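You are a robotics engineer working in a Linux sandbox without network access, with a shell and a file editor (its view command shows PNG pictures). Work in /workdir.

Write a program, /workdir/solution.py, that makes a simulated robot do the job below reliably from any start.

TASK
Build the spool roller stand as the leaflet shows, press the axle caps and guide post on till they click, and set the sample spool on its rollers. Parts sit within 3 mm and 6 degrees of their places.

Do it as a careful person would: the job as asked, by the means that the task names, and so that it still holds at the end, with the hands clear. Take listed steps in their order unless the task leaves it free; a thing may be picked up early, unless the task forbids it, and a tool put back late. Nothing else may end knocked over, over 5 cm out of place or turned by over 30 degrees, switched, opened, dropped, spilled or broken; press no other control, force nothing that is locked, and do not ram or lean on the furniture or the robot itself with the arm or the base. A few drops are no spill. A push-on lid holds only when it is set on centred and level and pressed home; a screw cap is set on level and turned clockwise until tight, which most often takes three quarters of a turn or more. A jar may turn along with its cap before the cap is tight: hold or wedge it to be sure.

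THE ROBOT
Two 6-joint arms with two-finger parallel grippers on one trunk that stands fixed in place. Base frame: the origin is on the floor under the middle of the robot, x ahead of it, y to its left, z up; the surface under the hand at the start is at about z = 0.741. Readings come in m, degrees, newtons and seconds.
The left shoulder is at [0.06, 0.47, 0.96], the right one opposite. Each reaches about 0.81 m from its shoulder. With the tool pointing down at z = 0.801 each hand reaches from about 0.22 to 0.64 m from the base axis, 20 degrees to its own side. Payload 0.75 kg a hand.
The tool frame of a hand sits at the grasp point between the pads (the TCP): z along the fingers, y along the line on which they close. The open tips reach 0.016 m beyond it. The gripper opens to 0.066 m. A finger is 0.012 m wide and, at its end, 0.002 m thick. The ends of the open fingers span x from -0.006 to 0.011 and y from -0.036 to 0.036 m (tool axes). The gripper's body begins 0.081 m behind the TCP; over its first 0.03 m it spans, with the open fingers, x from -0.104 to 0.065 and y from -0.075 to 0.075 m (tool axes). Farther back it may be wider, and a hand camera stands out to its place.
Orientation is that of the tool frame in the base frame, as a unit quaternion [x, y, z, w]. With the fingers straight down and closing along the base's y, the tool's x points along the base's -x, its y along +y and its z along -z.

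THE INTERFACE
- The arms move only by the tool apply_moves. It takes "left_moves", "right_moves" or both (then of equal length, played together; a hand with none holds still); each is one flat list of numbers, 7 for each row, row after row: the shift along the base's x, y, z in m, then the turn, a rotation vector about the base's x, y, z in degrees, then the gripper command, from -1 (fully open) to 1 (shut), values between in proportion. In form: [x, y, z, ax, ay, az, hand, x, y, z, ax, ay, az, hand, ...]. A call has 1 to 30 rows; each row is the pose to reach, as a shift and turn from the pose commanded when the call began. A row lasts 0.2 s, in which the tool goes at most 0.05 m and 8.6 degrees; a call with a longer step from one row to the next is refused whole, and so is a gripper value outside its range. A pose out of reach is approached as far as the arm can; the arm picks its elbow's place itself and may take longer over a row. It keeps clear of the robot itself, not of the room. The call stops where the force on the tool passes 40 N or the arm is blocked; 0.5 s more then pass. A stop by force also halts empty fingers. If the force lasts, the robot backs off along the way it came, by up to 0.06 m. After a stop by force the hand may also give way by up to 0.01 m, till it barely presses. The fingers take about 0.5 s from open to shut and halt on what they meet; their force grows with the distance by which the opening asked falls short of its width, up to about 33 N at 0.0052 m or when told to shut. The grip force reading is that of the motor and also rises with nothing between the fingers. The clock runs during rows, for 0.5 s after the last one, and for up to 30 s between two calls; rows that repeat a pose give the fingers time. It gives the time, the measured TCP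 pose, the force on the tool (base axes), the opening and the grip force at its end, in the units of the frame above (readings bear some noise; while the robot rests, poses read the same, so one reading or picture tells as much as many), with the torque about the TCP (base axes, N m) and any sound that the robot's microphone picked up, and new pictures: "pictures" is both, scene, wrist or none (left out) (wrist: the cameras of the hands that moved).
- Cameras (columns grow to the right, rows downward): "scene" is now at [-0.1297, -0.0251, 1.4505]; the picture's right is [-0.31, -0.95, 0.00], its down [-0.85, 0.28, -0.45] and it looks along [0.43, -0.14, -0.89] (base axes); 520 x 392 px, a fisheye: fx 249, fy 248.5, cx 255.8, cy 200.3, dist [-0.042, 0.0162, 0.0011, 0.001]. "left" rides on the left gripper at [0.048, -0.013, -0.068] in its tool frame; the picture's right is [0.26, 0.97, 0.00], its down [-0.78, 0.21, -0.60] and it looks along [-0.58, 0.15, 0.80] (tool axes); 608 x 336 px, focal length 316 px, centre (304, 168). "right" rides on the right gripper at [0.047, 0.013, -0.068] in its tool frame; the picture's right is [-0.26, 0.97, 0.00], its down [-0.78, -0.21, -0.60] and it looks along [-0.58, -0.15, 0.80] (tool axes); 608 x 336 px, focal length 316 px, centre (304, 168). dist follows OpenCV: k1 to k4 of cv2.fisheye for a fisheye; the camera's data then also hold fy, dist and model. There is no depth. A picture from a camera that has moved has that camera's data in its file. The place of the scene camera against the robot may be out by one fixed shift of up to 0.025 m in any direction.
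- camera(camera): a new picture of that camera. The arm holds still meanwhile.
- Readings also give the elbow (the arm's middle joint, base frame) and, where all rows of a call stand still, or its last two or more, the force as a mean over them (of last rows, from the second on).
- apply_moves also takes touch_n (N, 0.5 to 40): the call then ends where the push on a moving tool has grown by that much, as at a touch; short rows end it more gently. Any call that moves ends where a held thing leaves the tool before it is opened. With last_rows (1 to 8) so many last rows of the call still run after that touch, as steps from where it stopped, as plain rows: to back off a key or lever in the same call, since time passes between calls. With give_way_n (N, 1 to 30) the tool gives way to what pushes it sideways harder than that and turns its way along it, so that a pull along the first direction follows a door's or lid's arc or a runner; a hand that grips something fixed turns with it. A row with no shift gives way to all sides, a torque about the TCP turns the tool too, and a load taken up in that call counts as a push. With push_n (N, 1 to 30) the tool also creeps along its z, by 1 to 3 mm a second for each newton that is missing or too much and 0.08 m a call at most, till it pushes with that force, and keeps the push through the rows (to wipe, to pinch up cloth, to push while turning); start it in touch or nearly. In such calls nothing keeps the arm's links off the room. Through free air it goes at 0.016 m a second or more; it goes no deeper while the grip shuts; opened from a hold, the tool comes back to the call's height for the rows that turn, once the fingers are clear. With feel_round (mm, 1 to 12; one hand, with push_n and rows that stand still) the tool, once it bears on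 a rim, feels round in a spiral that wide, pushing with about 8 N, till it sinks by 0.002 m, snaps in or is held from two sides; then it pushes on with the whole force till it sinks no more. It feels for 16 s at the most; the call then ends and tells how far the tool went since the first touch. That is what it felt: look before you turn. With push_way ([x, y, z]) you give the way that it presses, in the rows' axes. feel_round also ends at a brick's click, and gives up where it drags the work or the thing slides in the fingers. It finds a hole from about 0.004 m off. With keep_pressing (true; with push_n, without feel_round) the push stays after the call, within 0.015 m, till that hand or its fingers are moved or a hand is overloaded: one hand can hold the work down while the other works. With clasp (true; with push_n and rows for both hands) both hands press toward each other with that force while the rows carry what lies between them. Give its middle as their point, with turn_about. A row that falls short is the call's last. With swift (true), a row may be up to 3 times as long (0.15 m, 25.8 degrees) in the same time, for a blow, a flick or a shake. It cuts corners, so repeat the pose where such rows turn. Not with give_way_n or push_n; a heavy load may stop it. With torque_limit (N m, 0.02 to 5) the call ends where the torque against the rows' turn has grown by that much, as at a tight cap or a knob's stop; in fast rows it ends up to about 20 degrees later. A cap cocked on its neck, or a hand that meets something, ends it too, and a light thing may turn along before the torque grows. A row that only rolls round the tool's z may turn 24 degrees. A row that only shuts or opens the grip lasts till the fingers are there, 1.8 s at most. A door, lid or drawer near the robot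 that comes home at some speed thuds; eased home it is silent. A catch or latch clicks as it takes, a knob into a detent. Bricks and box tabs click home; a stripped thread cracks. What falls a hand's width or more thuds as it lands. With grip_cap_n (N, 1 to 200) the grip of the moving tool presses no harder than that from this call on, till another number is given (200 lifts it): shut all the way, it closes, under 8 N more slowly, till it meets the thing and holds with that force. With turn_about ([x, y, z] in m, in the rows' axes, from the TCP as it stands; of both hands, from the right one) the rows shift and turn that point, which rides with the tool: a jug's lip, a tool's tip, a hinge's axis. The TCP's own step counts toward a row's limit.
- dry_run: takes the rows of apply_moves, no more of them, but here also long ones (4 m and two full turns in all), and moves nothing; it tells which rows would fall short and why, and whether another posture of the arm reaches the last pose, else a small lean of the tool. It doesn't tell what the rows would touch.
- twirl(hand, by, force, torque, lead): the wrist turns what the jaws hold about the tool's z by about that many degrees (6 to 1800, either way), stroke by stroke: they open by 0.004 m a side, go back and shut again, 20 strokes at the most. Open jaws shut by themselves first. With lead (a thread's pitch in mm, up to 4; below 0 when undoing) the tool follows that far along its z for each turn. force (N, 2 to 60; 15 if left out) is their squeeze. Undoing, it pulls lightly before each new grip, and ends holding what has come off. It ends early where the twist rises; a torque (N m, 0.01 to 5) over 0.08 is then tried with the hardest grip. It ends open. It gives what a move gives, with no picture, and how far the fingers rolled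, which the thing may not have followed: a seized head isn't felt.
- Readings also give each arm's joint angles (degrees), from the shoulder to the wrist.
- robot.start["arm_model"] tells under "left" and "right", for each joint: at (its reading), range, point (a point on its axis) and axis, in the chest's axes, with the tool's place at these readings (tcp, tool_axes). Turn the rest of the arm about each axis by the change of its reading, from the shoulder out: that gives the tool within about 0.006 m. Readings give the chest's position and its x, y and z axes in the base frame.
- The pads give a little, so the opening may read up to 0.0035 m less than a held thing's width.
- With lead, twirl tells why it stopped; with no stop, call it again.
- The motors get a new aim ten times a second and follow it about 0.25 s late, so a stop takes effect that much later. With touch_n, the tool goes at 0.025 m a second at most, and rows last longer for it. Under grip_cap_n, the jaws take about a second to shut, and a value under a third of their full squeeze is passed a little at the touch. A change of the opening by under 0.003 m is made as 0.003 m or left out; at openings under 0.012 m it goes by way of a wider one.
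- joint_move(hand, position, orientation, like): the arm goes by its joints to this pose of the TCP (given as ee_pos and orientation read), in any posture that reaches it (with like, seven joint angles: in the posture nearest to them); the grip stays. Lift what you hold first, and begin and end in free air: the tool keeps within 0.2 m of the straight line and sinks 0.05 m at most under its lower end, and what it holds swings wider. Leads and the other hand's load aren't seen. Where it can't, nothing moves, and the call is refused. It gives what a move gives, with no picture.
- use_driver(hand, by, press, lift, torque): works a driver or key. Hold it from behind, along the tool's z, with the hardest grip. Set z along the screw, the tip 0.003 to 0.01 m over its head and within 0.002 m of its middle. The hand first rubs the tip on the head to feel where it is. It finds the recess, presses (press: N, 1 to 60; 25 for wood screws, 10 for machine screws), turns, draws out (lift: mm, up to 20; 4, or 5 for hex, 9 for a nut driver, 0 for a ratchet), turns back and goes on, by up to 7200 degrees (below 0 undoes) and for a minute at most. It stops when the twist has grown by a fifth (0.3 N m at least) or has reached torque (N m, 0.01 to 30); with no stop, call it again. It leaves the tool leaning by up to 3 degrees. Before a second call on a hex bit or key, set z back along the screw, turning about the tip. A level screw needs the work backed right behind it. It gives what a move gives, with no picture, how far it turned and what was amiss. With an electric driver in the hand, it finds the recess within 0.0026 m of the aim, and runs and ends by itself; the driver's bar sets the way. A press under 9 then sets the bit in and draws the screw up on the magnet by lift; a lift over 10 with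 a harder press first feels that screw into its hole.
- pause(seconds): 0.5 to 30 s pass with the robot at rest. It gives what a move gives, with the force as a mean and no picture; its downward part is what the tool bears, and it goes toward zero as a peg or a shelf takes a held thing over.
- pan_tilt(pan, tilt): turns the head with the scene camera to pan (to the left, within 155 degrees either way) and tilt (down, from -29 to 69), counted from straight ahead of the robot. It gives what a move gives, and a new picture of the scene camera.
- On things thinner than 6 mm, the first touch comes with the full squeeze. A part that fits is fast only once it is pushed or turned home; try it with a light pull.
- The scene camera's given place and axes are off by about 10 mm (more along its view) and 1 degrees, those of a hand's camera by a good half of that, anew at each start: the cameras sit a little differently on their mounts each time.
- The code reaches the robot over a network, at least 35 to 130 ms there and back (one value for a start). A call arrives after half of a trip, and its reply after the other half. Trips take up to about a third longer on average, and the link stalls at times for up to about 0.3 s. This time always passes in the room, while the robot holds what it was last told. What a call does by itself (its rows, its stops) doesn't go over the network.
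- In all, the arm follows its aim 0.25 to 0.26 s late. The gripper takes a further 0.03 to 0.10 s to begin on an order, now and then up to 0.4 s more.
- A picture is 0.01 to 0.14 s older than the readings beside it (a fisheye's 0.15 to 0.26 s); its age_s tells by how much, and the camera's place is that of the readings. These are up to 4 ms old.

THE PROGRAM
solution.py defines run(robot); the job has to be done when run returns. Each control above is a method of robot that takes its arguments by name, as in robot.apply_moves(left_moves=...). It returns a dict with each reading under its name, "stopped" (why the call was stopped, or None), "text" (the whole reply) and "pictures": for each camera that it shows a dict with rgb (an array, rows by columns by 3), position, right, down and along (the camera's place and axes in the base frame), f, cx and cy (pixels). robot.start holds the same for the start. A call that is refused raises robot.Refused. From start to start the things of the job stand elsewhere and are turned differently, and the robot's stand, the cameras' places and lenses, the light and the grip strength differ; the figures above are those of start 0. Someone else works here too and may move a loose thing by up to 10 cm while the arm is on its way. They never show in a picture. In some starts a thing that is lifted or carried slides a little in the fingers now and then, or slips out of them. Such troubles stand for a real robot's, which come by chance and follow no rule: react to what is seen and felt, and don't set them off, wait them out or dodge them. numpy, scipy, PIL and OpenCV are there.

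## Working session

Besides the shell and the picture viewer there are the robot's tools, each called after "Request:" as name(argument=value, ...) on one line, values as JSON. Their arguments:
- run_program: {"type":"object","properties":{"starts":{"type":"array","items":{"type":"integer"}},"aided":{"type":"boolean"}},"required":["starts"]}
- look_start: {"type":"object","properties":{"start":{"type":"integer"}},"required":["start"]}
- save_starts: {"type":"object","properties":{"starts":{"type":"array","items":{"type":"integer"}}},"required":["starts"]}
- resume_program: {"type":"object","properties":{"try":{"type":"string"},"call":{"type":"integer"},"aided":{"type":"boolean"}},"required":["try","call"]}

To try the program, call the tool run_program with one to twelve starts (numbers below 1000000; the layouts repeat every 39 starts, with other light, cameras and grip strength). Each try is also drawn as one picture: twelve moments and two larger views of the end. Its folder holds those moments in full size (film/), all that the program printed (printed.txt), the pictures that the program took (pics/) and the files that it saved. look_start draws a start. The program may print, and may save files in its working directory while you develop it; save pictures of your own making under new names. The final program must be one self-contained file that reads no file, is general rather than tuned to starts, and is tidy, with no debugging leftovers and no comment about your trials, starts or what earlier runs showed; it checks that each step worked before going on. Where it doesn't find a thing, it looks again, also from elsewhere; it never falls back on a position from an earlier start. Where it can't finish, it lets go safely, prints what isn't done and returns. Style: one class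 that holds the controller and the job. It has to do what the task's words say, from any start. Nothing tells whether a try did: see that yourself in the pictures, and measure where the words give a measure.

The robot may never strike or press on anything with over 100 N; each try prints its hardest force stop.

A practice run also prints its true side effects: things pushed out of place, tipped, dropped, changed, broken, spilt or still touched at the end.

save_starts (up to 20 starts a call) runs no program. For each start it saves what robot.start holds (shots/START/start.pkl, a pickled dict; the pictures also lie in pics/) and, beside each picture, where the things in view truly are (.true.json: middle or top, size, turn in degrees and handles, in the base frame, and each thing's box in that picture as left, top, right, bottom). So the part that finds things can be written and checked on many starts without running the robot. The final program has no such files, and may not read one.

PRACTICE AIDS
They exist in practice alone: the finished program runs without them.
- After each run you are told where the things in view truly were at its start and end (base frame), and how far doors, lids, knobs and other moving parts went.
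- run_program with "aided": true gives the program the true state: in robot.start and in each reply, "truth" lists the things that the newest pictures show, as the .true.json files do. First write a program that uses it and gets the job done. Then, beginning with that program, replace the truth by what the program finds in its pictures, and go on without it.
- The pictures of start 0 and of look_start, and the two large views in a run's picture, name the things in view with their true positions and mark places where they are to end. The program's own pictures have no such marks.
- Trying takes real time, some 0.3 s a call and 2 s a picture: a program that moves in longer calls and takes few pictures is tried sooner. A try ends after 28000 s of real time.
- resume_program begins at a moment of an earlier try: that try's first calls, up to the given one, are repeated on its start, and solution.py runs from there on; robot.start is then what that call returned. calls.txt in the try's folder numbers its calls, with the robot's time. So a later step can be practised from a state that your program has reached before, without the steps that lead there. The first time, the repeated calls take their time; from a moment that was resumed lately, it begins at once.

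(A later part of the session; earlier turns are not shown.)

```bash
cd /workdir; ls; wc -l src/*.py; cat src/10_head.py src/40_parts.py
```

```text
build.sh
pics
runs
shots
solution.py
src
start0
tools
v
    74 src/10_head.py
   108 src/20_arm.py
    96 src/30_solids.py
   217 src/40_parts.py
   268 src/50_vision.py
   119 src/60_plan.py
   173 src/70_control.py
   264 src/72_look.py
   471 src/74_handle.py
   198 src/76_job.py
  1988 total
"""Builds the spool roller stand with two arms.

The hand cameras fit solid models of the parts to their pictures, so every grasp and every
insertion is aimed by what the hand sees, not by what its motors read. Lengths are in metres and
angles in radians; the solid models are written in millimetres.
"""
from contextlib import suppress
from functools import cache, partial
from itertools import islice, product, tee
from types import SimpleNamespace as Record

import cv2
import numpy as np
from numpy.linalg import inv, norm
from scipy.linalg import block_diag
from scipy.spatial.transform import Rotation

MM = 0.001
DEG = np.pi / 180
X, Y, Z = np.eye(3)
HANDS = ('left', 'right')


# ---------------------------------------------------------------- poses

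def pose(shift=(0, 0, 0), turn=(0, 0, 0)):
    """The 4 x 4 matrix of a rotation vector followed by a shift."""
    T = np.eye(4)
    T[:3, :3] = cv2.Rodrigues(np.array(turn, float))[0]
    T[:3, 3] = shift
    return T


def nudge(step):
    """The pose of six numbers: a shift and a rotation vector."""
    return pose(step[:3], step[3:])


def twist(T):
    """The shift and rotation vector of a pose."""
    return np.r_[T[:3, 3], Rotation.from_matrix(T[:3, :3]).as_rotvec()]


def apply(T, points):
    return np.asarray(points) @ T[:3, :3].T + T[:3, 3]


def gap(A, B):
    """Shift and turn that lead from pose A to pose B, in the axes that both are given in."""
    return np.r_[B[:3, 3] - A[:3, 3], twist(B @ inv(A))[3:]]


def moved(T, step):
    """Pose T shifted, and turned about its own origin, in the axes that it is given in."""
    result = pose(turn=step[3:]) @ T
    result[:3, 3] = T[:3, 3] + step[:3]
    return result


def frame(origin, z, y):
    """The pose with this z axis whose y axis lies nearest to the given one."""
    x = unit(np.cross(y, z))
    return np.vstack([np.c_[x, np.cross(unit(z), x), unit(z), origin], [0, 0, 0, 1]])


def turns(axis, count):
    """So many evenly spaced turns about an axis."""
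    return np.array([pose(turn=axis * 2 * np.pi * k / count) for k in range(count)])


def unit(v):
    return v / (norm(v, axis=-1, keepdims=True) + 1e-12)


# ---------------------------------------------------------------- the hand and the kit

FINGERTIPS = np.array([3.7, 0, 16]) * MM


def finger_solids(opening):
    tip = prism(2, -36, 16, rectangle(-19.97, 19.07, 5.14, 24.61), rectangle(-1.26, 8.73, 0, 1.56))
    root = prism(1, 5.1, 27, [(19, -36), (30, -51), (33, -60), (30, -70), (-31, -70), (-20, -36)])
    return [[(solid + Y * opening / 2) * [1, side, 1] for side in (1, -1)] for solid in (tip, root)]


@cache
def finger_shape(opening):
    """The fingers as the hand's camera sees them, at an opening in millimetres."""
    tips, roots = finger_solids(opening)
    return make_shape(1.5, black=tips, unseen=roots)


@cache
def hand_shapes(opening):
    """The fingers and, with room to spare, the camera, rail, bracket and wrist."""
    body = [box(30, 67, -27, 27, -110, -63), box(-35, 35, -81, 81, -135, -66), box(-108, 0, -30, 30, -130, -77),
            prism(2, -240, -110, polygon(48, 8))]
    return [make_shape(3, black=sum(finger_solids(opening), [])), make_shape(8, black=body)]


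def vee(thickness, length, height, mouth, bottom):
    """A V block across x; the first, second and fourth measures are halves."""
    return [prism(0, -thickness, thickness, [(0, 3), (s * length, 3), (s * length, height), (s * mouth, height),
                                             (0, bottom)]) for s in (1, -1)]


def pocket():
    """A V block between two notched and chamfered walls."""
    wall = np.array([(3.92, 3), (6.83, 3), (6.83, 25), (5.25, 25), (3.92, 21.16)])
    return (vee(3.92, 16.16, 21.66, 13.25, 8) + [box(s * 3.92, s * 6.83, -5.57, 5.57, 3, 17.67) for s in (1, -1)]
            + [prism(1, e * 5.57, e * 16.16, wall * [s, 1]) for e, s in product((1, -1), repeat=2)])


def socket():
    wall = np.array([(6.25, 3), (9.43, 3), (9.43, 17.69), (7.33, 17.69), (6.25, 16.19)])
    return [prism(axis, -9.43, 9.43, wall * [s, 1]) - Y * 67.05 for axis, s in product((0, 1), (1, -1))]


def pairs(solids, x, ys, z=0):
    """Copies of solids on both sides of the middle, in rows."""
    return [solid + [s * x, y, z] for solid, s, y in product(solids, (1, -1), ys)]


def at(x=0, y=0, z=0, turn=(0, 0, 0)):
    """A pose in millimetres and degrees."""
    return pose(np.array([x, y, z]) * MM, np.radians(turn))


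def pinches(point, closing, width, leans, beyond=0, cost=0, spare=9, ways=(1, -1)):
    """Grips from above that close on a point, lean about the closing line and reach beyond the point."""
    grips = []
    for lean, way in product(leans, ways):
        along = apply(pose(turn=closing * lean * DEG), -Z)
        tool = frame((point + along * beyond) * MM, along, way * closing) @ pose(-FINGERTIPS)
        grips.append(Record(tool=tool, width=width * MM, opening=round(width + spare), cost=cost))
    return grips


def tilts(point, closing, width, beyond=0, spare=9, ways=(1, -1)):
    """Grips that turn a fallen part by a right angle, or move it as it lies.

    The hand can lean farther to its camera's side.
    """
    return pinches(point, closing, width, (90, -90), 1.5, 2, spare, ways) + [
        grip for way in ways for grip in pinches(point, closing, width, (38 * way, -52 * way), beyond, 2, spare, [way])]


def prods(point):
    """The ways to set shut fingers on a point from above."""
    return pinches(point, Y, 0, range(-20, 21, 10), spare=0)


def vice(hook, butt, lean, way, out):
    """The tool pose with one fingertip at a hook and the other so far out from a part's end when that is home."""
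    outer = butt + X * np.sign(butt[0]) * out
    closing = unit(outer - hook)
    along = apply(pose(turn=closing * lean * DEG), closing * closing[2] - Z)
    return frame((outer + hook) / 2, along, way * closing) @ pose(-FINGERTIPS)


def vices(hook, butt, lean, out, cost=0):
    """The grips that squeeze a part, which stands so far out, toward something on the stand."""
    shut, ends = norm(np.subtract(butt, hook)), np.array([hook, butt]) * MM
    return [Record(tool=vice(*ends, lean, way, out * MM), at=partial(vice, *ends, lean, way), shut=shut * MM,
                   opening=min(66, round(shut + out + 7)), cost=cost) for way in (1, -1)]


def head_vices(y):
    """The vices between the V block under a roller and the axle's head."""
    return [grip for side in (1, -1)
            for grip in vices((14, y + 12.6 * side, 9.5), (58, y + 2 * side, 12), -40 * side, 16)]


def flange_vices(y, x, radius):
    """The vices between a roller's far flange and a point beyond it, so far from the axle."""
    return [grip for lean in range(-30, 31, 10) for grip in vices(
        *apply(pose((0, y, 23), X * lean * DEG), [(-26, 0, 12.5), (x, 0, radius)]), -lean, 2, (lean / 25) ** 2)]


def pocket_holds(y):
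    """The grips on a far pocket that leave the most room for the other hand."""
    return [grip for lean in (36, 42, 48, 54)
            for grip in pinches((-34, y, 20), Y, 32, [-lean], cost=(54 - lean) / 12, spare=8)]


def make_kind(name, colour, shape, rests, grips=(), alike=turns(X, 1), freedom=None, weight=0.2, holds=()):
    """A kind of thing: how it looks, rests on a table and is gripped, which turns leave it alike or are free."""
    return Record(name=name, colour=colour, shape=shape, rests=rests, grips=grips, alike=alike,
                  freedom=alike if freedom is None else freedom, weight=weight, holds=holds)


ROUND = turns(X, 48)
BEARING = make_kind(
    'bearing', 'blue', make_shape(1, steel=[cylinder(10.9, -3.4, 3.4)],
                                  blue=[cylinder(9.4, s * 3.3, s * 3.5) for s in (1, -1)]),
    rests=[at(z=11), at(z=3.5, turn=Y * 90)], alike=ROUND,
    grips=[grip for beyond, cost in ((-5, 0), (-6, 0.3), (-7, 1))
           for grip in pinches((0, 0, 0), X, 7, [0], beyond, cost, ways=[1])] + tilts((0, 0, -5), Y, 22, -2.5, ways=[1]))
ROLLER = make_kind(
    'roller', 'purple', make_shape(1.5, purple=[cylinder(11.86, -25.15, 25.15), cylinder(14.72, 25.15, 27.77),
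                                                cylinder(14.72, -27.77, -25.15)]),
    rests=[at(z=15), at(z=28, turn=Y * 90)], alike=ROUND,
    grips=pinches((0, 0, 0), Y, 24, range(-50, 51, 10), 5, ways=[1]))
for two_ended in BEARING, ROLLER:
    two_ended.alike = two_ended.freedom = np.vstack([ROUND, ROUND @ at(turn=Z * 180)])
AXLE = make_kind(
    'axle', 'orange', make_shape(1.5, orange=[cylinder(9.7, 42, 56, corners=6)],
                                 chrome=[cylinder(3.7, -52, 42, corners=16)],
                                 unseen=[cylinder(1.6, -55.5, -52, 3.7, 16)]),
    rests=[at(z=6.5, turn=Y * -2.8)], alike=turns(X, 6), freedom=ROUND, weight=0.4,
    grips=[grip for lean in range(-30, 30, 10)
           for grip in pinches((49, 0, 0), X, 14, [lean], -4.7, cost=0.9 - 0.03 * abs(lean), spare=7)])
CAP = make_kind(
    'axle cap', 'black', make_shape(1, black=[cylinder(9.85, -6.16, 6.16, corners=6)]
                                    + [cylinder(9.85, s * 6.16, s * 6.95, 8.9, 6) for s in (1, -1)]),
    rests=[at(z=8.5), at(z=7, turn=Y * 90), at(z=7, turn=Y * -90)], alike=turns(X, 6), freedom=ROUND,
    grips=pinches((-1.5, 0, 0), Y, 19.5, range(-45, 46, 10), 3) + tilts((0, 0, -1.5), Y, 19.5))
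POST = make_kind(
    'guide post', 'orange', make_shape(1, orange=[box(-6, 6, -6, 6, -32.6, 23.4),
                                                  prism(1, -6.01, 6.01, polygon(9.9)) + Z * 23.4]),
    rests=[at(z=33.5), at(z=6, turn=X * 90), at(z=8.3, turn=Y * 86)], alike=turns(Z, 2),
    grips=pinches((0, 0, 8), Y, 12, range(-50, 51, 10), spare=14)
    + tilts((0, 0, -8), X, 12, spare=12) + tilts((0, 0, -8), Y, 12, spare=12))
SPOOL = make_kind(
    'spool', 'green', make_shape(4, black=[cylinder(70, s * 20.2, s * 22.5, corners=48) for s in (1, -1)],
                                 green=[cylinder(57, -20.2, 20.2, corners=48)]),
    rests=[at(z=70)], alike=ROUND, weight=2.5, grips=pinches((0, 0, 0), X, 45, [0], -38, spare=20))
BASE = make_kind(
    'base', 'yellow', make_shape(2, yellow=[box(-42.6, 42.6, -79.6, 79.6, 2.26, 4.68)] + socket() + pairs(
        pocket(), 35.95, (-20, 60)) + pairs(vee(3.06, 13.96, 16.73, 10.92, 5.6), 17.05, (-20, 60))),
    rests=[at()], weight=0.8,
    grips=[grip for point, closing, width, cost in (
        ((0, -67, 11), X, 19, 0.6), ((0, -67, 11), Y, 19, 0.3), ((36, -20, 12), X, 14, 0), ((-36, -20, 12), X, 14, 0),
        ((36, -20, 13), Y, 32, 0), ((-36, -20, 13), Y, 32, 0), ((36, 60, 12), X, 14, 0.5), ((-36, 60, 12), X, 14, 0.5),
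        ((36, 60, 13), Y, 32, 0.3), ((-36, 60, 13), Y, 32, 0.3))
        for grip in pinches(point, closing, width, range(-48, 49, 12), cost=cost, spare=8)])
BEARING_RACK = make_kind(
    'bearing rack', 'purple', make_shape(2.5, grey=[box(-75.3, 75.3, -130.2, 130.2, 1, 3)] + pairs(
        pocket(), 36, (-105, -40), -4) + pairs(vee(3.06, 13.96, 16.73, 10.92, 5.6), 17.05, (30, 100), -1.1)),
    rests=[at()], holds=[(BEARING, at(x, y, 20)) for y in (-105, -40) for x in (36, -36)]
    + [(ROLLER, at(0, y, 22)) for y in (30, 100)])
AXLE_RACK = make_kind(
    'axle rack', 'green', make_shape(2.5, grey=[box(-75.5, 75.5, -125.2, 125.2, 1, 3)]
                                     + pairs(vee(3, 9, 19.1, 6, 12.8), 30, (-108, -55))),
    rests=[at()], holds=[(AXLE, at(3, y, 18)) for y in (-108, -55)] + [(SPOOL, at(0, 53.3, 74))])
TRUNK = make_shape(20, unseen=[box(-100, 178, -600, 600, 800, 870)])
FOOTPRINT = make_shape(10, unseen=[box(-50, 50, -87, 87, -9, 40)])
WORK_ROOM = make_shape(10, unseen=[box(-68, 68, -96, 96, -9, 80), box(-150, -43, -85, 125, 25, 80),
                                   box(43, 180, -55, 95, 25, 80), *(box(43, 170, y - 20, y + 20, 9, 80) for y in (-20, 60))])
LEAFLET = make_shape(20, unseen=[prism(0, -450, 450, [(0, 0), (250, 0), (250, 280), (180, 280)])])


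def make_step(kind, seat, way, depth, nose=0 * X, short=0, caught=0, presses=(), relies=(), holds=(), ratchets=()):
    """A step of the leaflet: a part's seat on the base, the way out of it and how far out the part is free.

    The part goes in nose first, while the other hand steadies the base by one of the holds, and is let
    go so far short of its seat. Once it is caught, one of the presses drives it home, helped by one of
    the ratchets. It relies on the parts of some earlier steps staying in their seats.
    """
    return Record(kind=kind, seat=seat, way=way, depth=depth * MM, nose=nose * MM, short=short * MM,
                  caught=caught * MM, presses=presses, relies=relies, holds=holds, ratchets=ratchets)


def dipped(step, x, angle):
    """The motion that dips a part's nose by so many degrees, about a point so far behind the middle of its seat."""
    pivot = pose(step.seat[:3, 3]) @ at(x)
    return pivot @ at(turn=-Y * angle) @ inv(pivot)


def withdrawn(step, out, dip=3):
    """The motion that takes a part so far out of its seat.

    An axle goes in with its nose dipped, or it would drive the near bearing up out of its pocket.
    """
    return dipped(step, 35, dip * min(out / (90 * MM), 1) ** 2 * (step.kind is AXLE)) @ pose(step.way * out)


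ROWS = 60, -20
STEPS = [
    *(make_step(BEARING, at(x, y, 24), Z, 13) for y in ROWS for x in (36, -36)),
    *(make_step(ROLLER, at(0, y, 23), Z, 18, presses=prods((0, y, 38))) for y in ROWS),
    *(make_step(AXLE, at(1, y, 23.5), X, 95, -52 * X, 18, 20.7, head_vices(y), [4 + row], pocket_holds(y),
                flange_vices(y, -38.5, 8)) for row, y in enumerate(ROWS)),
    *(make_step(CAP, at(-51.5, y, 24.3), -X, 11, 4 * X, -0.5, 7, flange_vices(y, -58.5, 0), [4 + row, 6 + row])
      for row, y in enumerate(ROWS)),
    make_step(POST, at(0, -67, 39.3), Z, 13, -33 * Z, 1, 9, prods((0, -67, 76))),
    make_step(SPOOL, at(0, 20, 94.6), Z, 10, relies=[4, 5])]
AXLES_DONE = 8
IN_BEARING, IN_ROLLER = 87 * MM, 74 * MM
```

```bash
cd /workdir; cat src/76_job.py
```

```text
    # ------------------------------------------------------------ the job

    def supply(self, number):
        """Where a step's part will be picked up when its turn comes, with the least that this costs."""
        station = self.pick_station(self.parts[number], self.base, *self.parts[:number])
        choose_grip(station)
        station.least = grip_costs(station).min()
        return station

    def effort(self, number, base, supply, limit):
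        """How awkward a step is on a base at this pose, beyond picking up its part. Exact only below a limit."""
        step = STEPS[number]
        unpropped = (overhang(self.outline, (base @ step.seat)[:, 3]) / (7 * MM)) ** 2
        plan = choose_grip(self.step_station(number, base), supply, limit=limit + supply.least - unpropped)
        if plan and step.caught:
            press = self.pressing(number, base)
            return unpropped + max(plan.cost - supply.least, press.cost) if press else np.inf
        return unpropped + plan.cost - supply.least if plan else np.inf

    def best_way(self, numbers, limit):
        """The slideway to where the hardest of these steps is easiest, and its cost; None unless below a limit."""
        supplies = {n: self.supply(n) for n in sorted(numbers, key=lambda n: STEPS[n].kind not in (AXLE, CAP))}
        supplies = {n: supply for n, supply in supplies.items() if supply.least < np.inf}
        fixed = self.bodies(self.base, *self.loose_parts())
        spots = [self.base.pose, *free_spots(BASE, self.outline, fixed + self.fence, self.table, 0.02, turns(Z, 24))]
        tolls = np.array([len(self.in_the_way(self.room(T))) + 0.3 * norm(gap(self.base.pose, T)) for T in spots])
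        tolls[1:] += 1.2
        worst, best = np.zeros(len(spots)), None
        for (k, T), (n, supply) in product(enumerate(spots), supplies.items()):
            if worst[k] + tolls[k] < limit:
                worst[k] = max(worst[k], grip_costs(supply, self.seat_station(n, T)).min() - supply.least)
        for k in np.argsort(worst + tolls):
            for n, supply in supplies.items():
                if worst[k] + tolls[k] < limit:
                    worst[k] = max(worst[k], self.effort(n, spots[k], supply, limit - tolls[k]))
            if worst[k] + tolls[k] < limit:
                way = slideway(self.base.pose, spots[k], fixed) if k else []
                if way is not None:
                    limit, best = worst[k] + tolls[k] - 0.1, way
        return best, limit

    def spots_for(self, thing, rest, keep_out):
        """The poses in which a thing could be set down to rest like this."""
        return [T for T in free_spots(thing.kind, self.outline, self.bodies(thing), self.table, 0.02, turns(Z, 12) @ rest)
                if not any(collide(shape, U, thing.kind.shape, T, 12 * MM) for shape, U in keep_out)]

    def relay(self, thing, spots, target, limit=np.inf):
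        """Moves a thing to the spot from which a second grip best takes it to a target; tells whether it did."""
        source, best = self.pick_station(thing), None
        stops = [self.table_station(thing, T) for T in spots]
        for stop in sorted(stops, key=lambda stop: grip_costs(source, stop).min() + grip_costs(stop, target).min()):
            onward = grip_costs(stop, target).min()
            first = onward < limit and choose_grip(source, stop, limit=limit - onward)
            second = first and choose_grip(stop, target, limit=limit - first.cost)
            if second:
                limit, best = first.cost + second.cost - 0.2, stop
        if best:
            self.move_to_spot(thing, best.poses[0])
        return bool(best)

    def bring_within_reach(self, thing, target, keep_out=()):
        """Sets a thing down elsewhere if no one grip takes it to a target with ease, or if it must make room.

        A fallen thing that no hand can set upright where it lies is first moved to where one can.
        """
        source = self.pick_station(thing)
        direct = not keep_out and choose_grip(source, target)
        limit = direct.cost - 3 if direct else np.inf
        if limit >= grip_costs(source).min() + grip_costs(target).min():
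            spots = self.spots_for(thing, thing.kind.rests[0], keep_out)
            if spots and not self.relay(thing, spots, target, limit) and not direct:
                lying = pose(-np.r_[thing.pose[:2, 3], self.table]) @ thing.pose
                upright = make_station(thing.kind, np.vstack(np.array(spots)[:, None] @ thing.kind.alike), LIFT,
                                       self.table, source.obstacles)
                if self.relay(thing, self.spots_for(thing, lying, keep_out), upright):
                    self.relay(thing, spots, target)

    def make_room(self, base, way=()):
        """Puts aside the loose parts that hinder the base on its way to a pose, or the work there."""
        room = self.room(base, way)
        for part in self.in_the_way(room):
            if way or part is not self.parts[self.done]:
                self.bring_within_reach(part, self.seat_station(self.parts.index(part), base), room)

    def slide_base(self, way):
        """Slides the base along, with a new grip wherever the last one gets awkward."""
        stations = [self.table_station(self.base, T) for T in way]
        while stations:
            source = self.pick_station(self.base)
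            count = next(count for count in range(len(stations), 0, -1)
                         if count == 1 or choose_grip(source, *stations[:count], limit=2 + 1.5 * count))
            arm, _ = self.seize(self.base, *stations[:count])
            for T in [self.base.pose] + [station.poses[0] for station in stations[:count]]:
                self.glide(arm, self.holding_at(arm, pose(Z * 1.5 * MM) @ T), stride=40 * MM, free=False)
                self.check_grip(arm)
            self.glide(arm, pose(-Z * 1.5 * MM) @ arm.pose, free=False)
            self.release(arm)
            self.confirm(self.base)
            del stations[:count]

    def stage_base(self):
        """Puts the base where the hands can do all the steps that remain, or else the next ones."""
        way, limit = [], 30
        tolls = {self.done + 1: 10, AXLES_DONE - 2: 7, AXLES_DONE: 2.5, len(STEPS): 0}
        for end in [end for end in tolls if end > self.done]:
            found, cost = self.best_way(range(self.done, end), limit - tolls[end])
            if found is not None:
                way, limit = found, cost + tolls[end]
        if way:
            self.make_room(way[-1], way)
            self.slide_base(way)

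    def restore(self, numbers):
        """Presses those of these steps' parts home again that have worked out of their seats."""
        for number in numbers:
            out = self.seating(number)
            self.parts[number].on, self.parts[number].lost = self.base, False
            if (1.2 if STEPS[number].kind is AXLE else 2) * MM < out < np.inf:
                self.press_home(number, out)

    def mount(self, number):
        """Looks at how far a step has got and does the next thing that it needs; tells whether it is done."""
        step, thing = STEPS[number], self.parts[number]
        if thing.lost and not self.clicked:
            self.refind(thing)
        out = self.seating(number)
        if step.kind in (CAP, POST) and self.clicked:
            thing.on, thing.lost = self.base, False
            return True
        if step.kind not in (CAP, POST) and out < 2.5 * MM:
            return True
        if self.effort(number, self.base.pose, self.supply(number), 6) > 6:
            self.stage_base()
        self.make_room(self.base.pose)
        if thing.presses or step.kind is SPOOL and thing.on is not self.base:
            self.restore(step.relies)
        if out > step.caught:
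            self.put_in(number)
        else:
            self.press_home(number, out)
        return False

    def free_hands(self):
        """Gets both hands clear after a mishap. A part that is still carried goes back where it came from."""
        for arm in sorted(self.arms.values(), key=lambda arm: bool(arm.load)):
            thing = arm.load
            if thing and not thing.on:
                if arm.width > arm.grip.width - 4 * MM:
                    self.set_down(arm, *arm.source)
                else:
                    thing.lost = True
            if arm.engaged:
                self.release(arm)

    def persist(self, action, tries):
        """Repeats an action while it reports that it is not through, clearing up after each mishap."""
        trouble = None
        for _ in range(tries):
            try:
                if trouble:
                    self.free_hands()
                if trouble and self.parts:
                    self.confirm(self.base)
                trouble = None
                if action() is not False:
                    return
            except (RuntimeError, self.robot.Refused) as error:
                trouble = error
                print('trouble:', self.done, error)
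        raise RuntimeError(trouble or 'it does not go home')

    def prepare(self):
        self.persist(self.survey, 3)
        self.persist(self.stage_base, 4)
        with suppress(RuntimeError):
            self.persist(partial(self.calibrate_arms, 0.2, 0.08, 4), 1)

    def stand_back(self):
        self.free_hands()
        for arm in self.arms.values():
            self.park(arm)

    def build(self):
        try:
            self.prepare()
            while self.done < len(STEPS):
                self.persist(partial(self.mount, self.done), 11)
                self.done, self.clicked = self.done + 1, False
        except RuntimeError as error:
            print('Not mounted:', ', '.join(step.kind.name for step in STEPS[self.done:]), '-', error)
        try:
            self.persist(self.stand_back, 3)
        except RuntimeError as error:
            print('Not clear: the hands -', error)


def run(robot):
    Builder(robot).build()
```

```bash
cd /workdir; cat src/74_handle.py
```

```text
    # ------------------------------------------------------------ handling

    def recheck(self, thing, views, prior=IN_PLACE):
        """Corrects a thing's pose from fresh views. Returns the fit, or None if the thing is not about there.

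        Glints and shadows can hold a fit fast, so a poor one is begun again from poses round about.
        """
        count = 50 if thing.kind.shape.radius < 60 * MM else 4
        jolts = np.random.default_rng(0).normal(size=(count, 6)) @ inv(np.linalg.cholesky(prior))
        best = self.match(thing, views, thing.pose, prior, (8, 5, 3, 2))
        for start in [[(24, 16, 12, 8, 5, 3, 2)]] + [[(5, 3, 2), jolt] for jolt in jolts]:
            if best.support > 0.75 or best.shown < 5:
                break
            found = self.match(thing, views, thing.pose, prior, *start)
            if found.support > best.support + 0.04 and found.shown > 15:
                best = found
        if best.support > 0.5 and best.shown > 15:
            self.shift(thing, best.pose)
            return best
        return None

    def tie(self, view, thing):
        """Corrects the place of a view's camera by a thing that it should show; tells whether it does."""
        known = thing.pose
        found = self.recheck(thing, [view])
        view.camera = known @ inv(thing.pose) @ view.camera
        self.shift(thing, known)
        return bool(found)

    def pick_station(self, thing, *gone):
        return make_station(thing.kind, thing.pose @ thing.kind.alike, LIFT, self.table,
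                            self.bodies(thing, *gone) + self.fence, placed(self.group(thing)[1:], thing.pose))

    def table_station(self, thing, T):
        return make_station(thing.kind, T @ thing.kind.alike, LIFT, self.table, self.bodies(thing) + self.fence)

    def loose_parts(self):
        return [part for part in self.parts if not (part.on or part.lost)]

    def room(self, base, way=()):
        """The space that the base needs on its way to a pose, and that the axles need there."""
        return [(WORK_ROOM, base)] * (self.done < AXLES_DONE) + [(FOOTPRINT, T) for T in way]

    def in_the_way(self, room):
        return [part for part in self.loose_parts()
                if any(collide(shape, T, part.kind.shape, part.pose, 0) for shape, T in room)]

    def stand(self, stage, base):
        """The bodies of the stand on a base at this pose once so many steps are done, and the others that stay."""
        built = [(BASE.shape, base)] + [(step.kind.shape, base @ step.seat) for step in STEPS[:stage]]
        return built, self.bodies(self.base, *self.parts[:stage], *self.in_the_way(self.room(base))) + self.fence

    def seat_station(self, number, base):
        """Where a step's part is let go, on a base at this pose. A hand that is weak there costs more."""
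        step, (built, around) = STEPS[number], self.stand(number + 1, base)
        station = make_station(step.kind, base @ pose(step.way * step.short) @ step.seat @ step.kind.freedom,
                               base[:3, :3] @ step.way * (step.depth + RUN_UP - step.short), self.table, around,
                               built[:-1])
        for costs, side in zip(station.costs, HANDS if step.holds else ()):
            costs += (26 / thrust(step, base, side)) ** 5
        return station

    def backing(self, number, base, pusher):
        """How the other hand holds the base against a pusher's hand, or None."""
        return choose_touch(HANDS[pusher == 'left'], STEPS[number].holds, base, sum(self.stand(number + 1, base), []),
                            self.table)

    def pressing(self, number, base):
        """The best hand and grip for pressing a step's part home, and one of its ratchets if it has any; or None."""
        ratchets = STEPS[number].ratchets if number >= self.done else ()
        plans, obstacles = [], sum(self.stand(max(number, self.done) + 1, base), [])
        for (side, other), grip in product((HANDS, HANDS[::-1]), STEPS[number].presses):
            plan = choose_touch(side, [grip], base, obstacles, self.table)
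            if plan:
                plan.ratchet = choose_touch(other, ratchets, base, obstacles, self.table,
                                            [body for T in plan.way for body in hand_bodies(T, grip.opening)])
                plan.cost += plan.ratchet.cost if plan.ratchet else 0
                if plan.ratchet or not ratchets:
                    plans.append(plan)
        return min(plans, key=lambda plan: plan.cost, default=None)

    def step_station(self, number, base):
        """A step's seat, with the cost of holding the base added where it has to be held."""
        station = self.seat_station(number, base)
        for costs, side in zip(station.costs, HANDS if STEPS[number].holds else ()):
            backing = self.backing(number, base, side)
            costs += backing.cost if backing else np.inf
        return station

    def approach(self, arm, tool):
        """Goes in along the fingers from just behind a tool pose."""
        arm.engaged = True
        self.glide(arm, tool @ pose(-Z * 18 * MM), within=1.2 * MM)
        self.glide(arm, tool @ pose(-Z * 2 * MM), stride=9 * MM)
        self.glide(arm, tool, within=0.7 * MM)

    def close_on(self, arm, thing, grip):
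        self.approach(arm, thing.pose @ grip.tool)
        self.set_fingers(arm, 0)
        if not -4 * MM < arm.width - grip.width < 2 * MM:
            self.release(arm)
            raise RuntimeError(f'the fingers missed the {thing.kind.name}')

    def seize(self, thing, *targets):
        """Takes hold of a thing with a grip that also serves these stations; returns the arm and the last pose."""
        for _ in range(4):
            if thing.lost:
                self.refind(thing)
            plan = choose_grip(self.pick_station(thing), *targets)
            if not plan:
                break
            arm = self.arms[plan.side]
            self.shift(thing, plan.poses[0])
            self.park(self.other(arm))
            self.set_fingers(arm, plan.grip.opening)
            self.travel(arm, thing.pose @ plan.grip.tool @ BACK_OFF)
            view = self.look(arm)
            for member in [thing.on] * (thing.on not in (None, self.base)) + [thing]:
                if not self.recheck(member, [view]):
                    self.refind(member)
                    break
            else:
                if norm(gap(plan.poses[0], thing.pose)[:3]) < 8 * MM:
                    self.close_on(arm, thing, plan.grip)
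                    arm.load, arm.grip, arm.source, thing.on = thing, plan.grip, (thing.pose, thing.on), None
                    return arm, plan.poses[-1]
        thing.lost = not thing.on
        raise RuntimeError(f'the {thing.kind.name} cannot be gripped')

    def lift(self, arm, way=Z):
        for length in 4 * MM, LIFT[2] - 4 * MM:
            self.glide(arm, pose(way * length) @ arm.pose, free=False)
        self.check_grip(arm)

    def gauge(self, thing, views, prior):
        """Corrects a thing's pose by one view after the other; tells whether any of them shows it."""
        seen = False
        for view in views:
            found = self.recheck(thing, [view], prior)
            if found:
                seen, prior = True, inv(inv(prior + found.information) + inv(BETWEEN_HANDS))
        return seen

    def check_grip(self, arm):
        if arm.width < arm.grip.width - 4 * MM:
            raise RuntimeError(f'the {arm.load.kind.name} slipped out of the fingers')

    def inspect(self, arm, views):
        """Measures how the load really lies in the fingers; tells whether the views show it."""
        self.check_grip(arm)
        sway = 5 if arm.load.kind is AXLE else 2
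        prior = certainty((1.5, 0.5, 1.5, sway, 5, 1.5), arm.load.pose, arm.pose @ pose(FINGERTIPS))
        return bool(self.recheck(arm.load, views, prior) or self.gauge(arm.load, views, prior))

    def holding_at(self, arm, T):
        """The tool pose that brings the load to a pose."""
        return T @ inv(arm.load.pose) @ arm.pose

    def release(self, arm):
        """Lets go of whatever the fingers hold or bear on, and draws them back."""
        self.ease_off()
        arm.load = None
        if arm.width > 2 * MM:
            self.set_fingers(arm, min(OPEN, round(arm.width / MM + 9)))
        self.glide(arm, arm.pose @ BACK_OFF, stride=16 * MM)
        arm.engaged = False

    def set_down(self, arm, T, on=None):
        """Puts the load down on the table or on a rack."""
        thing = arm.load
        self.travel(arm, self.holding_at(arm, pose(LIFT) @ T))
        self.inspect(arm, [self.look(arm)])
        self.glide(arm, self.holding_at(arm, pose(Z * (15 if on else 4) * MM) @ T), within=MM)
        self.glide(arm, self.holding_at(arm, pose(-Z * MM) @ T), stride=6 * MM, free=False)
        self.release(arm)
        self.shift(thing, T)
        thing.on = on

    def move_to_spot(self, thing, T):
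        """Sets a thing down elsewhere on the table."""
        arm, goal = self.seize(thing, self.table_station(thing, T))
        self.lift(arm)
        self.set_down(arm, goal)
        self.confirm(thing)

    def confirm(self, thing):
        """Looks whether a thing on the table is where it should be, and else searches for it."""
        if thing.lost or not self.recheck(thing, [self.view_of(thing.pose[:3, 3], 0.13 + thing.kind.shape.radius)], ON_TABLE):
            self.refind(thing)

    def line_up(self, arm, step, seat):
        """Hovers the load before its seat and measures both with the cameras of both hands."""
        tool = self.holding_at(arm, self.base.pose @ seat)
        way, sight = self.base.pose[:3, :3] @ step.way, tool[:3, :3] @ (FINGERTIPS - arm.mount[:3, 3])
        hover = pose(way * (step.depth + RUN_UP)) @ tool
        self.travel(arm, hover @ BACK_OFF)
        wide = self.look(arm)
        self.glide(arm, hover)
        second = self.view_of(apply(arm.load.pose, step.nose) - way * RUN_UP,
                              0.16 + step.kind.shape.radius, np.cross([way, -way], sight),
                              hand_bodies(tool, OPEN) + hand_bodies(tool @ BACK_OFF, OPEN))
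        own = self.look(arm)
        if not self.gauge(self.base, [second, wide, own], IN_PLACE):
            raise RuntimeError('the base does not show where it should be')
        if not self.inspect(arm, [own] + [second] * self.tie(second, self.base)):
            raise RuntimeError(f'the {step.kind.name} lies askew in the fingers')

    def hold_base(self, backing):
        """Grips the base and presses it onto the table; returns the arm that does."""
        arm = self.arms[backing.side]
        self.reach_for(arm, backing.grip)
        self.close_on(arm, self.base, backing.grip)
        arm.stay = arm.q
        self.brace(arm, -Z * HOLD_DOWN)
        return arm

    def reach_for(self, arm, grip):
        """Brings an empty hand before a grip on the stand, and sees from there just where the stand is."""
        if not self.other(arm).engaged:
            self.park(self.other(arm))
        self.set_fingers(arm, grip.opening)
        self.travel(arm, self.base.pose @ grip.tool @ BACK_OFF)
        if not self.recheck(self.base, [self.look(arm)]):
            raise RuntimeError('the base does not show where it should be')

    def brace(self, arm, force):
        """Has a hand that rests on the stand bear on it with a force."""
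        arm.push = wrench(force)
        self.hop(arm, self.command(arm, arm.stay, 0))

    def jolt(self, arm, force):
        """Adds a force to the hand's push for a moment."""
        beyond = arm.aim + lead(arm.side, arm.q, wrench(force)) + sag(arm.side, arm.q)
        self.send(arm, [beyond, arm.aim])

    def feed(self, arm, step, home, end, limit, helper=None, patience=1):
        """Pushes a step's part in till it is so far out, snaps or sticks; returns how far out it is then.

        Home is the tool's pose on the base with the part in its seat. The soft arm would swerve if it were
        just sent beyond what stops it, so slow going is turned into a straight push, up to a limit in newtons.
        """
        def place(out):
            given = apply(helper.pose - forward(helper.side, helper.stay), FINGERTIPS) * [1, 1, 0] if helper else 0
            return pose(given) @ self.base.pose @ withdrawn(step, out) @ home

        way = self.base.pose[:3, :3] @ step.way
        out = least = apply(arm.pose - place(0), FINGERTIPS) @ way
        force, stride, trim, stalls = 0, MM, np.zeros(3), 0
        while out > end and not self.clicked and stalls < patience:
            try:
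                if helper:
                    self.brace(helper, min(0.8 * force, strength(helper.side, helper.pose[:3, 3], way) - 1) * way
                               - Z * HOLD_DOWN)
                arm.push = wrench(-way * force)
                self.drive(arm, inverse(arm.side, pose(trim) @ place(out - stride)), free=False)
                if stalls and force >= limit:
                    self.jolt(arm, -way * min(4 + 2 * stalls, 12))
            except RuntimeError:
                if arm.load:
                    self.check_grip(arm)
                force, stalls = 0.6 * force, stalls + 1
            gain = apply(place(out) - arm.pose, FINGERTIPS) @ way
            out -= gain
            aside = apply(arm.pose - place(out), FINGERTIPS)
            print('dbg feed', f'{force:.0f}{"j" * bool(stalls and force >= limit)}:{out / MM:.1f}', *[(self.base.pose[:3, :3].T @ aside / MM).round(1)[1:]] * int(norm(aside) > 1.5 * MM))
            if norm(aside) > 12 * MM:
                break
            least, stalls = (out, 0) if out < least - MM else (least, stalls + (force >= limit))
            trim = np.clip(trim - 0.3 * aside * (gain < 4 * MM), -3 * MM, 3 * MM)
            force = np.clip(force + np.clip(2 - gain / MM, -3, 2), 0, limit)
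            stride = np.clip(gain, 0.5 * MM, 2 * MM)
        return out

    def hook(self, plan):
        """Sets a fingertip down on a roller behind its far flange, and bears on it; returns the arm that does."""
        arm, way = self.arms[plan.side], self.base.pose[:3, 0]
        self.reach_for(arm, plan.grip)
        self.approach(arm, self.base.pose @ plan.grip.tool)
        arm.stay = arm.q
        self.brace(arm, 15 * np.cross(way, np.cross(arm.pose[:3, 2], way)))
        return arm

    def ratchet(self, arm):
        """Draws a far bearing onto the axle by its play in the pocket; tells whether the fingers caught it."""
        opening = arm.opening
        self.set_fingers(arm, 4)
        caught = arm.width > 8 * MM
        self.set_fingers(arm, opening)
        self.brace(arm, arm.push[:3])
        return caught

    def press_axle(self, plan, out):
        """Shuts the fingers on an axle's head like a vice till they get no further; returns the way that is left.

        The hand follows as they close. They can push the axle through one tight bearing, but not through
        two at once, so they take turns with the other hand's ratchet.
        """
        arm, grip, helper, stalls = self.arms[plan.side], plan.grip, plan.ratchet and self.hook(plan.ratchet), 0
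        self.reach_for(arm, grip)
        self.approach(arm, self.base.pose @ grip.at(min(out, (OPEN - 3) * MM - grip.shut)))
        while out > -6 * MM and stalls < (4 if out > -MM else 2):
            before, hardest = arm.width, arm.opening < arm.width / MM - 10.5
            if not hardest:
                self.set_fingers(arm, arm.opening - 3.2)
            elif not (helper and self.ratchet(helper)):
                break
            out = arm.width - grip.shut
            self.drive(arm, inverse(arm.side, self.base.pose @ grip.at(out)), free=False)
            stalls = stalls + hardest if before - arm.width < 0.25 * MM else 0
            print('dbg vice', 'r' * int(hardest), round(self.reply[arm.side + '_grip_force']), round(out / MM, 1))
        arm.push = wrench(-Z * 6)
        self.drive(arm, inverse(arm.side, pose(-Z * 1.5 * MM) @ arm.pose), free=False)
        self.set_fingers(arm, arm.width / MM - 2.5)
        self.release(arm)
        if helper:
            self.release(helper)
        return max(out + 2 * MM, 0)

    def press_cap(self, plan):
        """Squeezes a cap toward the roller's flange, harder and harder till it clicks."""
        arm, shut = self.hook(plan), plan.grip.shut
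        while not self.clicked and arm.opening > shut / MM - 14 and arm.width > shut - 4 * MM:
            self.set_fingers(arm, arm.opening - 3.2)
            print('dbg vice', round(self.reply[arm.side + '_grip_force']), round((arm.width - plan.grip.shut) / MM, 1))
        if arm.width < shut - 4 * MM:
            self.ease_off()
            self.glide(arm, arm.pose @ pose(-Z * 15 * MM), free=False)
        elif not self.clicked:
            self.brace(arm, 1.5 * arm.push[:3] + 10 * self.base.pose[:3, 0])
        self.release(arm)

    def press_down(self, step, plan, out):
        """Presses on top of a part with shut fingers, till it clicks or sinks no further."""
        arm = self.arms[plan.side]
        self.reach_for(arm, plan.grip)
        self.approach(arm, self.base.pose @ pose(Z * out) @ plan.grip.tool)
        self.feed(arm, step, plan.grip.tool, -12 * MM, 32 if step.kind is POST else 16)
        self.release(arm)

    def press_home(self, number, out):
        """Presses a step's part, which stands so far out of its seat, all the way in."""
        step, plan = STEPS[number], self.pressing(number, self.base.pose)
        if not plan:
            raise RuntimeError(f'no hand can press the {step.kind.name} home')
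        self.parts[number].presses, left = self.parts[number].presses + 1, 0
        if step.kind is AXLE:
            left = self.press_axle(plan, out)
        elif step.kind is CAP:
            self.press_cap(plan)
        else:
            self.press_down(step, plan, out)
        self.parts[number].pose[:3, 3] = apply(self.base.pose, step.seat[:3, 3] + step.way * left)

    def ease_off(self):
        """Takes the push off both hands where they are."""
        holds = [(arm, arm.q, arm.push) for arm in self.arms.values() if arm.push.any()]
        for share, (arm, q, push) in product((0.8, 0.6, 0.4, 0.2, 0), holds):
            arm.push = push * share
            self.drive(arm, q, free=False)

    def advance(self, arm, step, seat, out, **how):
        """Moves the load till it is so far out of its seat; tells whether it got about there."""
        T = self.base.pose @ withdrawn(step, out) @ seat
        self.glide(arm, self.holding_at(arm, T), focus=apply(T, step.nose), **how)
        return (inv(self.base.pose) @ arm.load.pose - seat)[:3, 3] @ step.way < max(out + 3.5 * MM, step.short + 5 * MM)

    def offer(self, arm, step, seat):
        """Brings the load's nose exactly before the mouth of its seat."""
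        self.advance(arm, step, seat, step.depth + RUN_UP - 2 * MM, within=1.2 * MM)
        self.advance(arm, step, seat, step.depth + 2 * MM, stride=3 * MM, within=0.7 * MM)

    def slip_in(self, arm, number, seat):
        """Puts a load that needs no force into its seat and lets go; tells whether it went in.

        Where it comes to stand on the rim, it is slid a little to each side. A cap is waggled up and down,
        as the base would slide away rather than raise the hand.
        """
        step = STEPS[number]
        asides = [pose(2.2 * MM * np.cross(step.way, axis)) for axis in (0 * X, Y, -Y, X + Z, -X - Z)]
        self.offer(arm, step, seat)
        for out in np.linspace(step.depth, step.short - MM, 5)[1:]:
            aside = next((T for T in asides if self.advance(arm, step, T @ seat, out, free=False)), None)
            if aside is None:
                self.advance(arm, step, seat, step.depth + RUN_UP, stride=4 * MM, free=False)
                return False
            seat = aside @ seat
            if step.kind is CAP:
                self.advance(arm, step, at(z=2) @ seat, out, free=False)
        arm.load.on = self.base
        self.release(arm)
        return True

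    def find_bore(self, arm, step, seat, helper):
        """Pecks at the near bearing with an axle's nose, in the middle and round about; tells whether it sank in."""
        outs = []
        for y, z in (0, 0), (0, -3), (0, 3), (0, 0), (2.8, -1.6), (-2.8, -1.6), (2.8, 1.6), (-2.8, 1.6):
            self.offer(arm, step, at(0, y, z) @ seat)
            out = self.feed(arm, step, self.holding_at(arm, at(0, y, z) @ seat), step.depth - 5 * MM, 5, helper)
            if out < np.clip(max(outs, default=0) - 2 * MM, step.depth - 3.3 * MM, step.depth - 1.5 * MM):
                return True
            outs.append(out)
            arm.push = np.zeros(6)
        return False

    def pass_bearing(self, arm, step, seat, limit, helper):
        """Pushes an axle's nose through the near bearing into the roller; tells whether it got into the bearing.

        The hand keeps the nose down, and slackens where it sticks so that the bearing can settle.
        """
        home = dipped(step, 49, 3) @ self.holding_at(arm, seat)
        for _ in range(4):
            out = self.feed(arm, step, home, IN_ROLLER, limit, helper, 3)
            if out <= IN_ROLLER:
                break
            self.ease_off()
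            self.glide(arm, self.base.pose @ withdrawn(step, out + 4 * MM) @ home, free=False)
        return out < IN_BEARING

    def thread(self, arm, number, seat):
        """Pushes an axle through the near bearing and the roller, and lets go; tells whether it found the bore."""
        step, known, axle = STEPS[number], self.base.pose, arm.load
        backing, limit = self.backing(number, known, arm.side), min(24, thrust(step, known, arm.side))
        if not backing:
            raise RuntimeError('no hand can hold the base')
        helper = self.hold_base(backing)
        self.shift(self.base, known)
        self.recheck(self.base, [self.look(arm)], SLID)
        end = step.short - (4 if axle.on else 1) * MM
        if (axle.on or self.find_bore(arm, step, seat, helper)) and self.pass_bearing(arm, step, seat, limit, helper):
            axle.on = self.base
            out = self.feed(arm, step, self.holding_at(arm, seat), end, limit, helper, 9)
            axle.pose, arm.load = self.base.pose @ pose(step.way * out) @ seat, None
            self.release(arm)
        else:
            axle.on = None
            self.ease_off()
            self.advance(arm, step, seat, step.depth + RUN_UP, stride=4 * MM, free=False)
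        self.release(helper)
        return bool(axle.on)

    def put_in(self, number):
        """Fetches a step's part and brings it into its seat; where it snags, measures anew and tries again."""
        step, thing = STEPS[number], self.parts[number]
        if thing.on is not self.base:
            self.bring_within_reach(thing, self.step_station(number, self.base.pose))
        known = self.base.pose
        arm, goal = self.seize(thing, self.step_station(number, known))
        seat, seated = pose(step.seat[:3, 3], twist(inv(known) @ goal)[3:]), arm.source[1] is self.base
        if seated and step.kind is AXLE:
            thing.on = self.base
        else:
            self.lift(arm, known[:3, :3] @ step.way if seated else Z)
        for _ in range(3):
            if not thing.on:
                self.line_up(arm, step, seat)
            if (self.thread if step.kind is AXLE else self.slip_in)(arm, number, seat):
                return
        raise RuntimeError(f'the {step.kind.name} does not go in')

    def seating(self, number):
        """Sees how far a step's part stands out of its seat. Infinite if it is not in line with it."""
        step, thing = STEPS[number], self.parts[number]
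        tail = -0.6 * step.nose
        if thing.on is self.base and self.lies_in(thing, self.base, self.lodged(thing, step), tail):
            T = inv(self.base.pose) @ thing.pose
            offset, askew = apply(T - step.seat, tail), norm(np.cross(T[:3, 0], X))
            print('seat', number, (offset / MM).round(1), round(askew / DEG, 1))
            if norm(np.cross(offset, step.way)) < (7 if step.short else 2.7) * MM and askew < 12 * DEG:
                return offset @ step.way
        return np.inf
```

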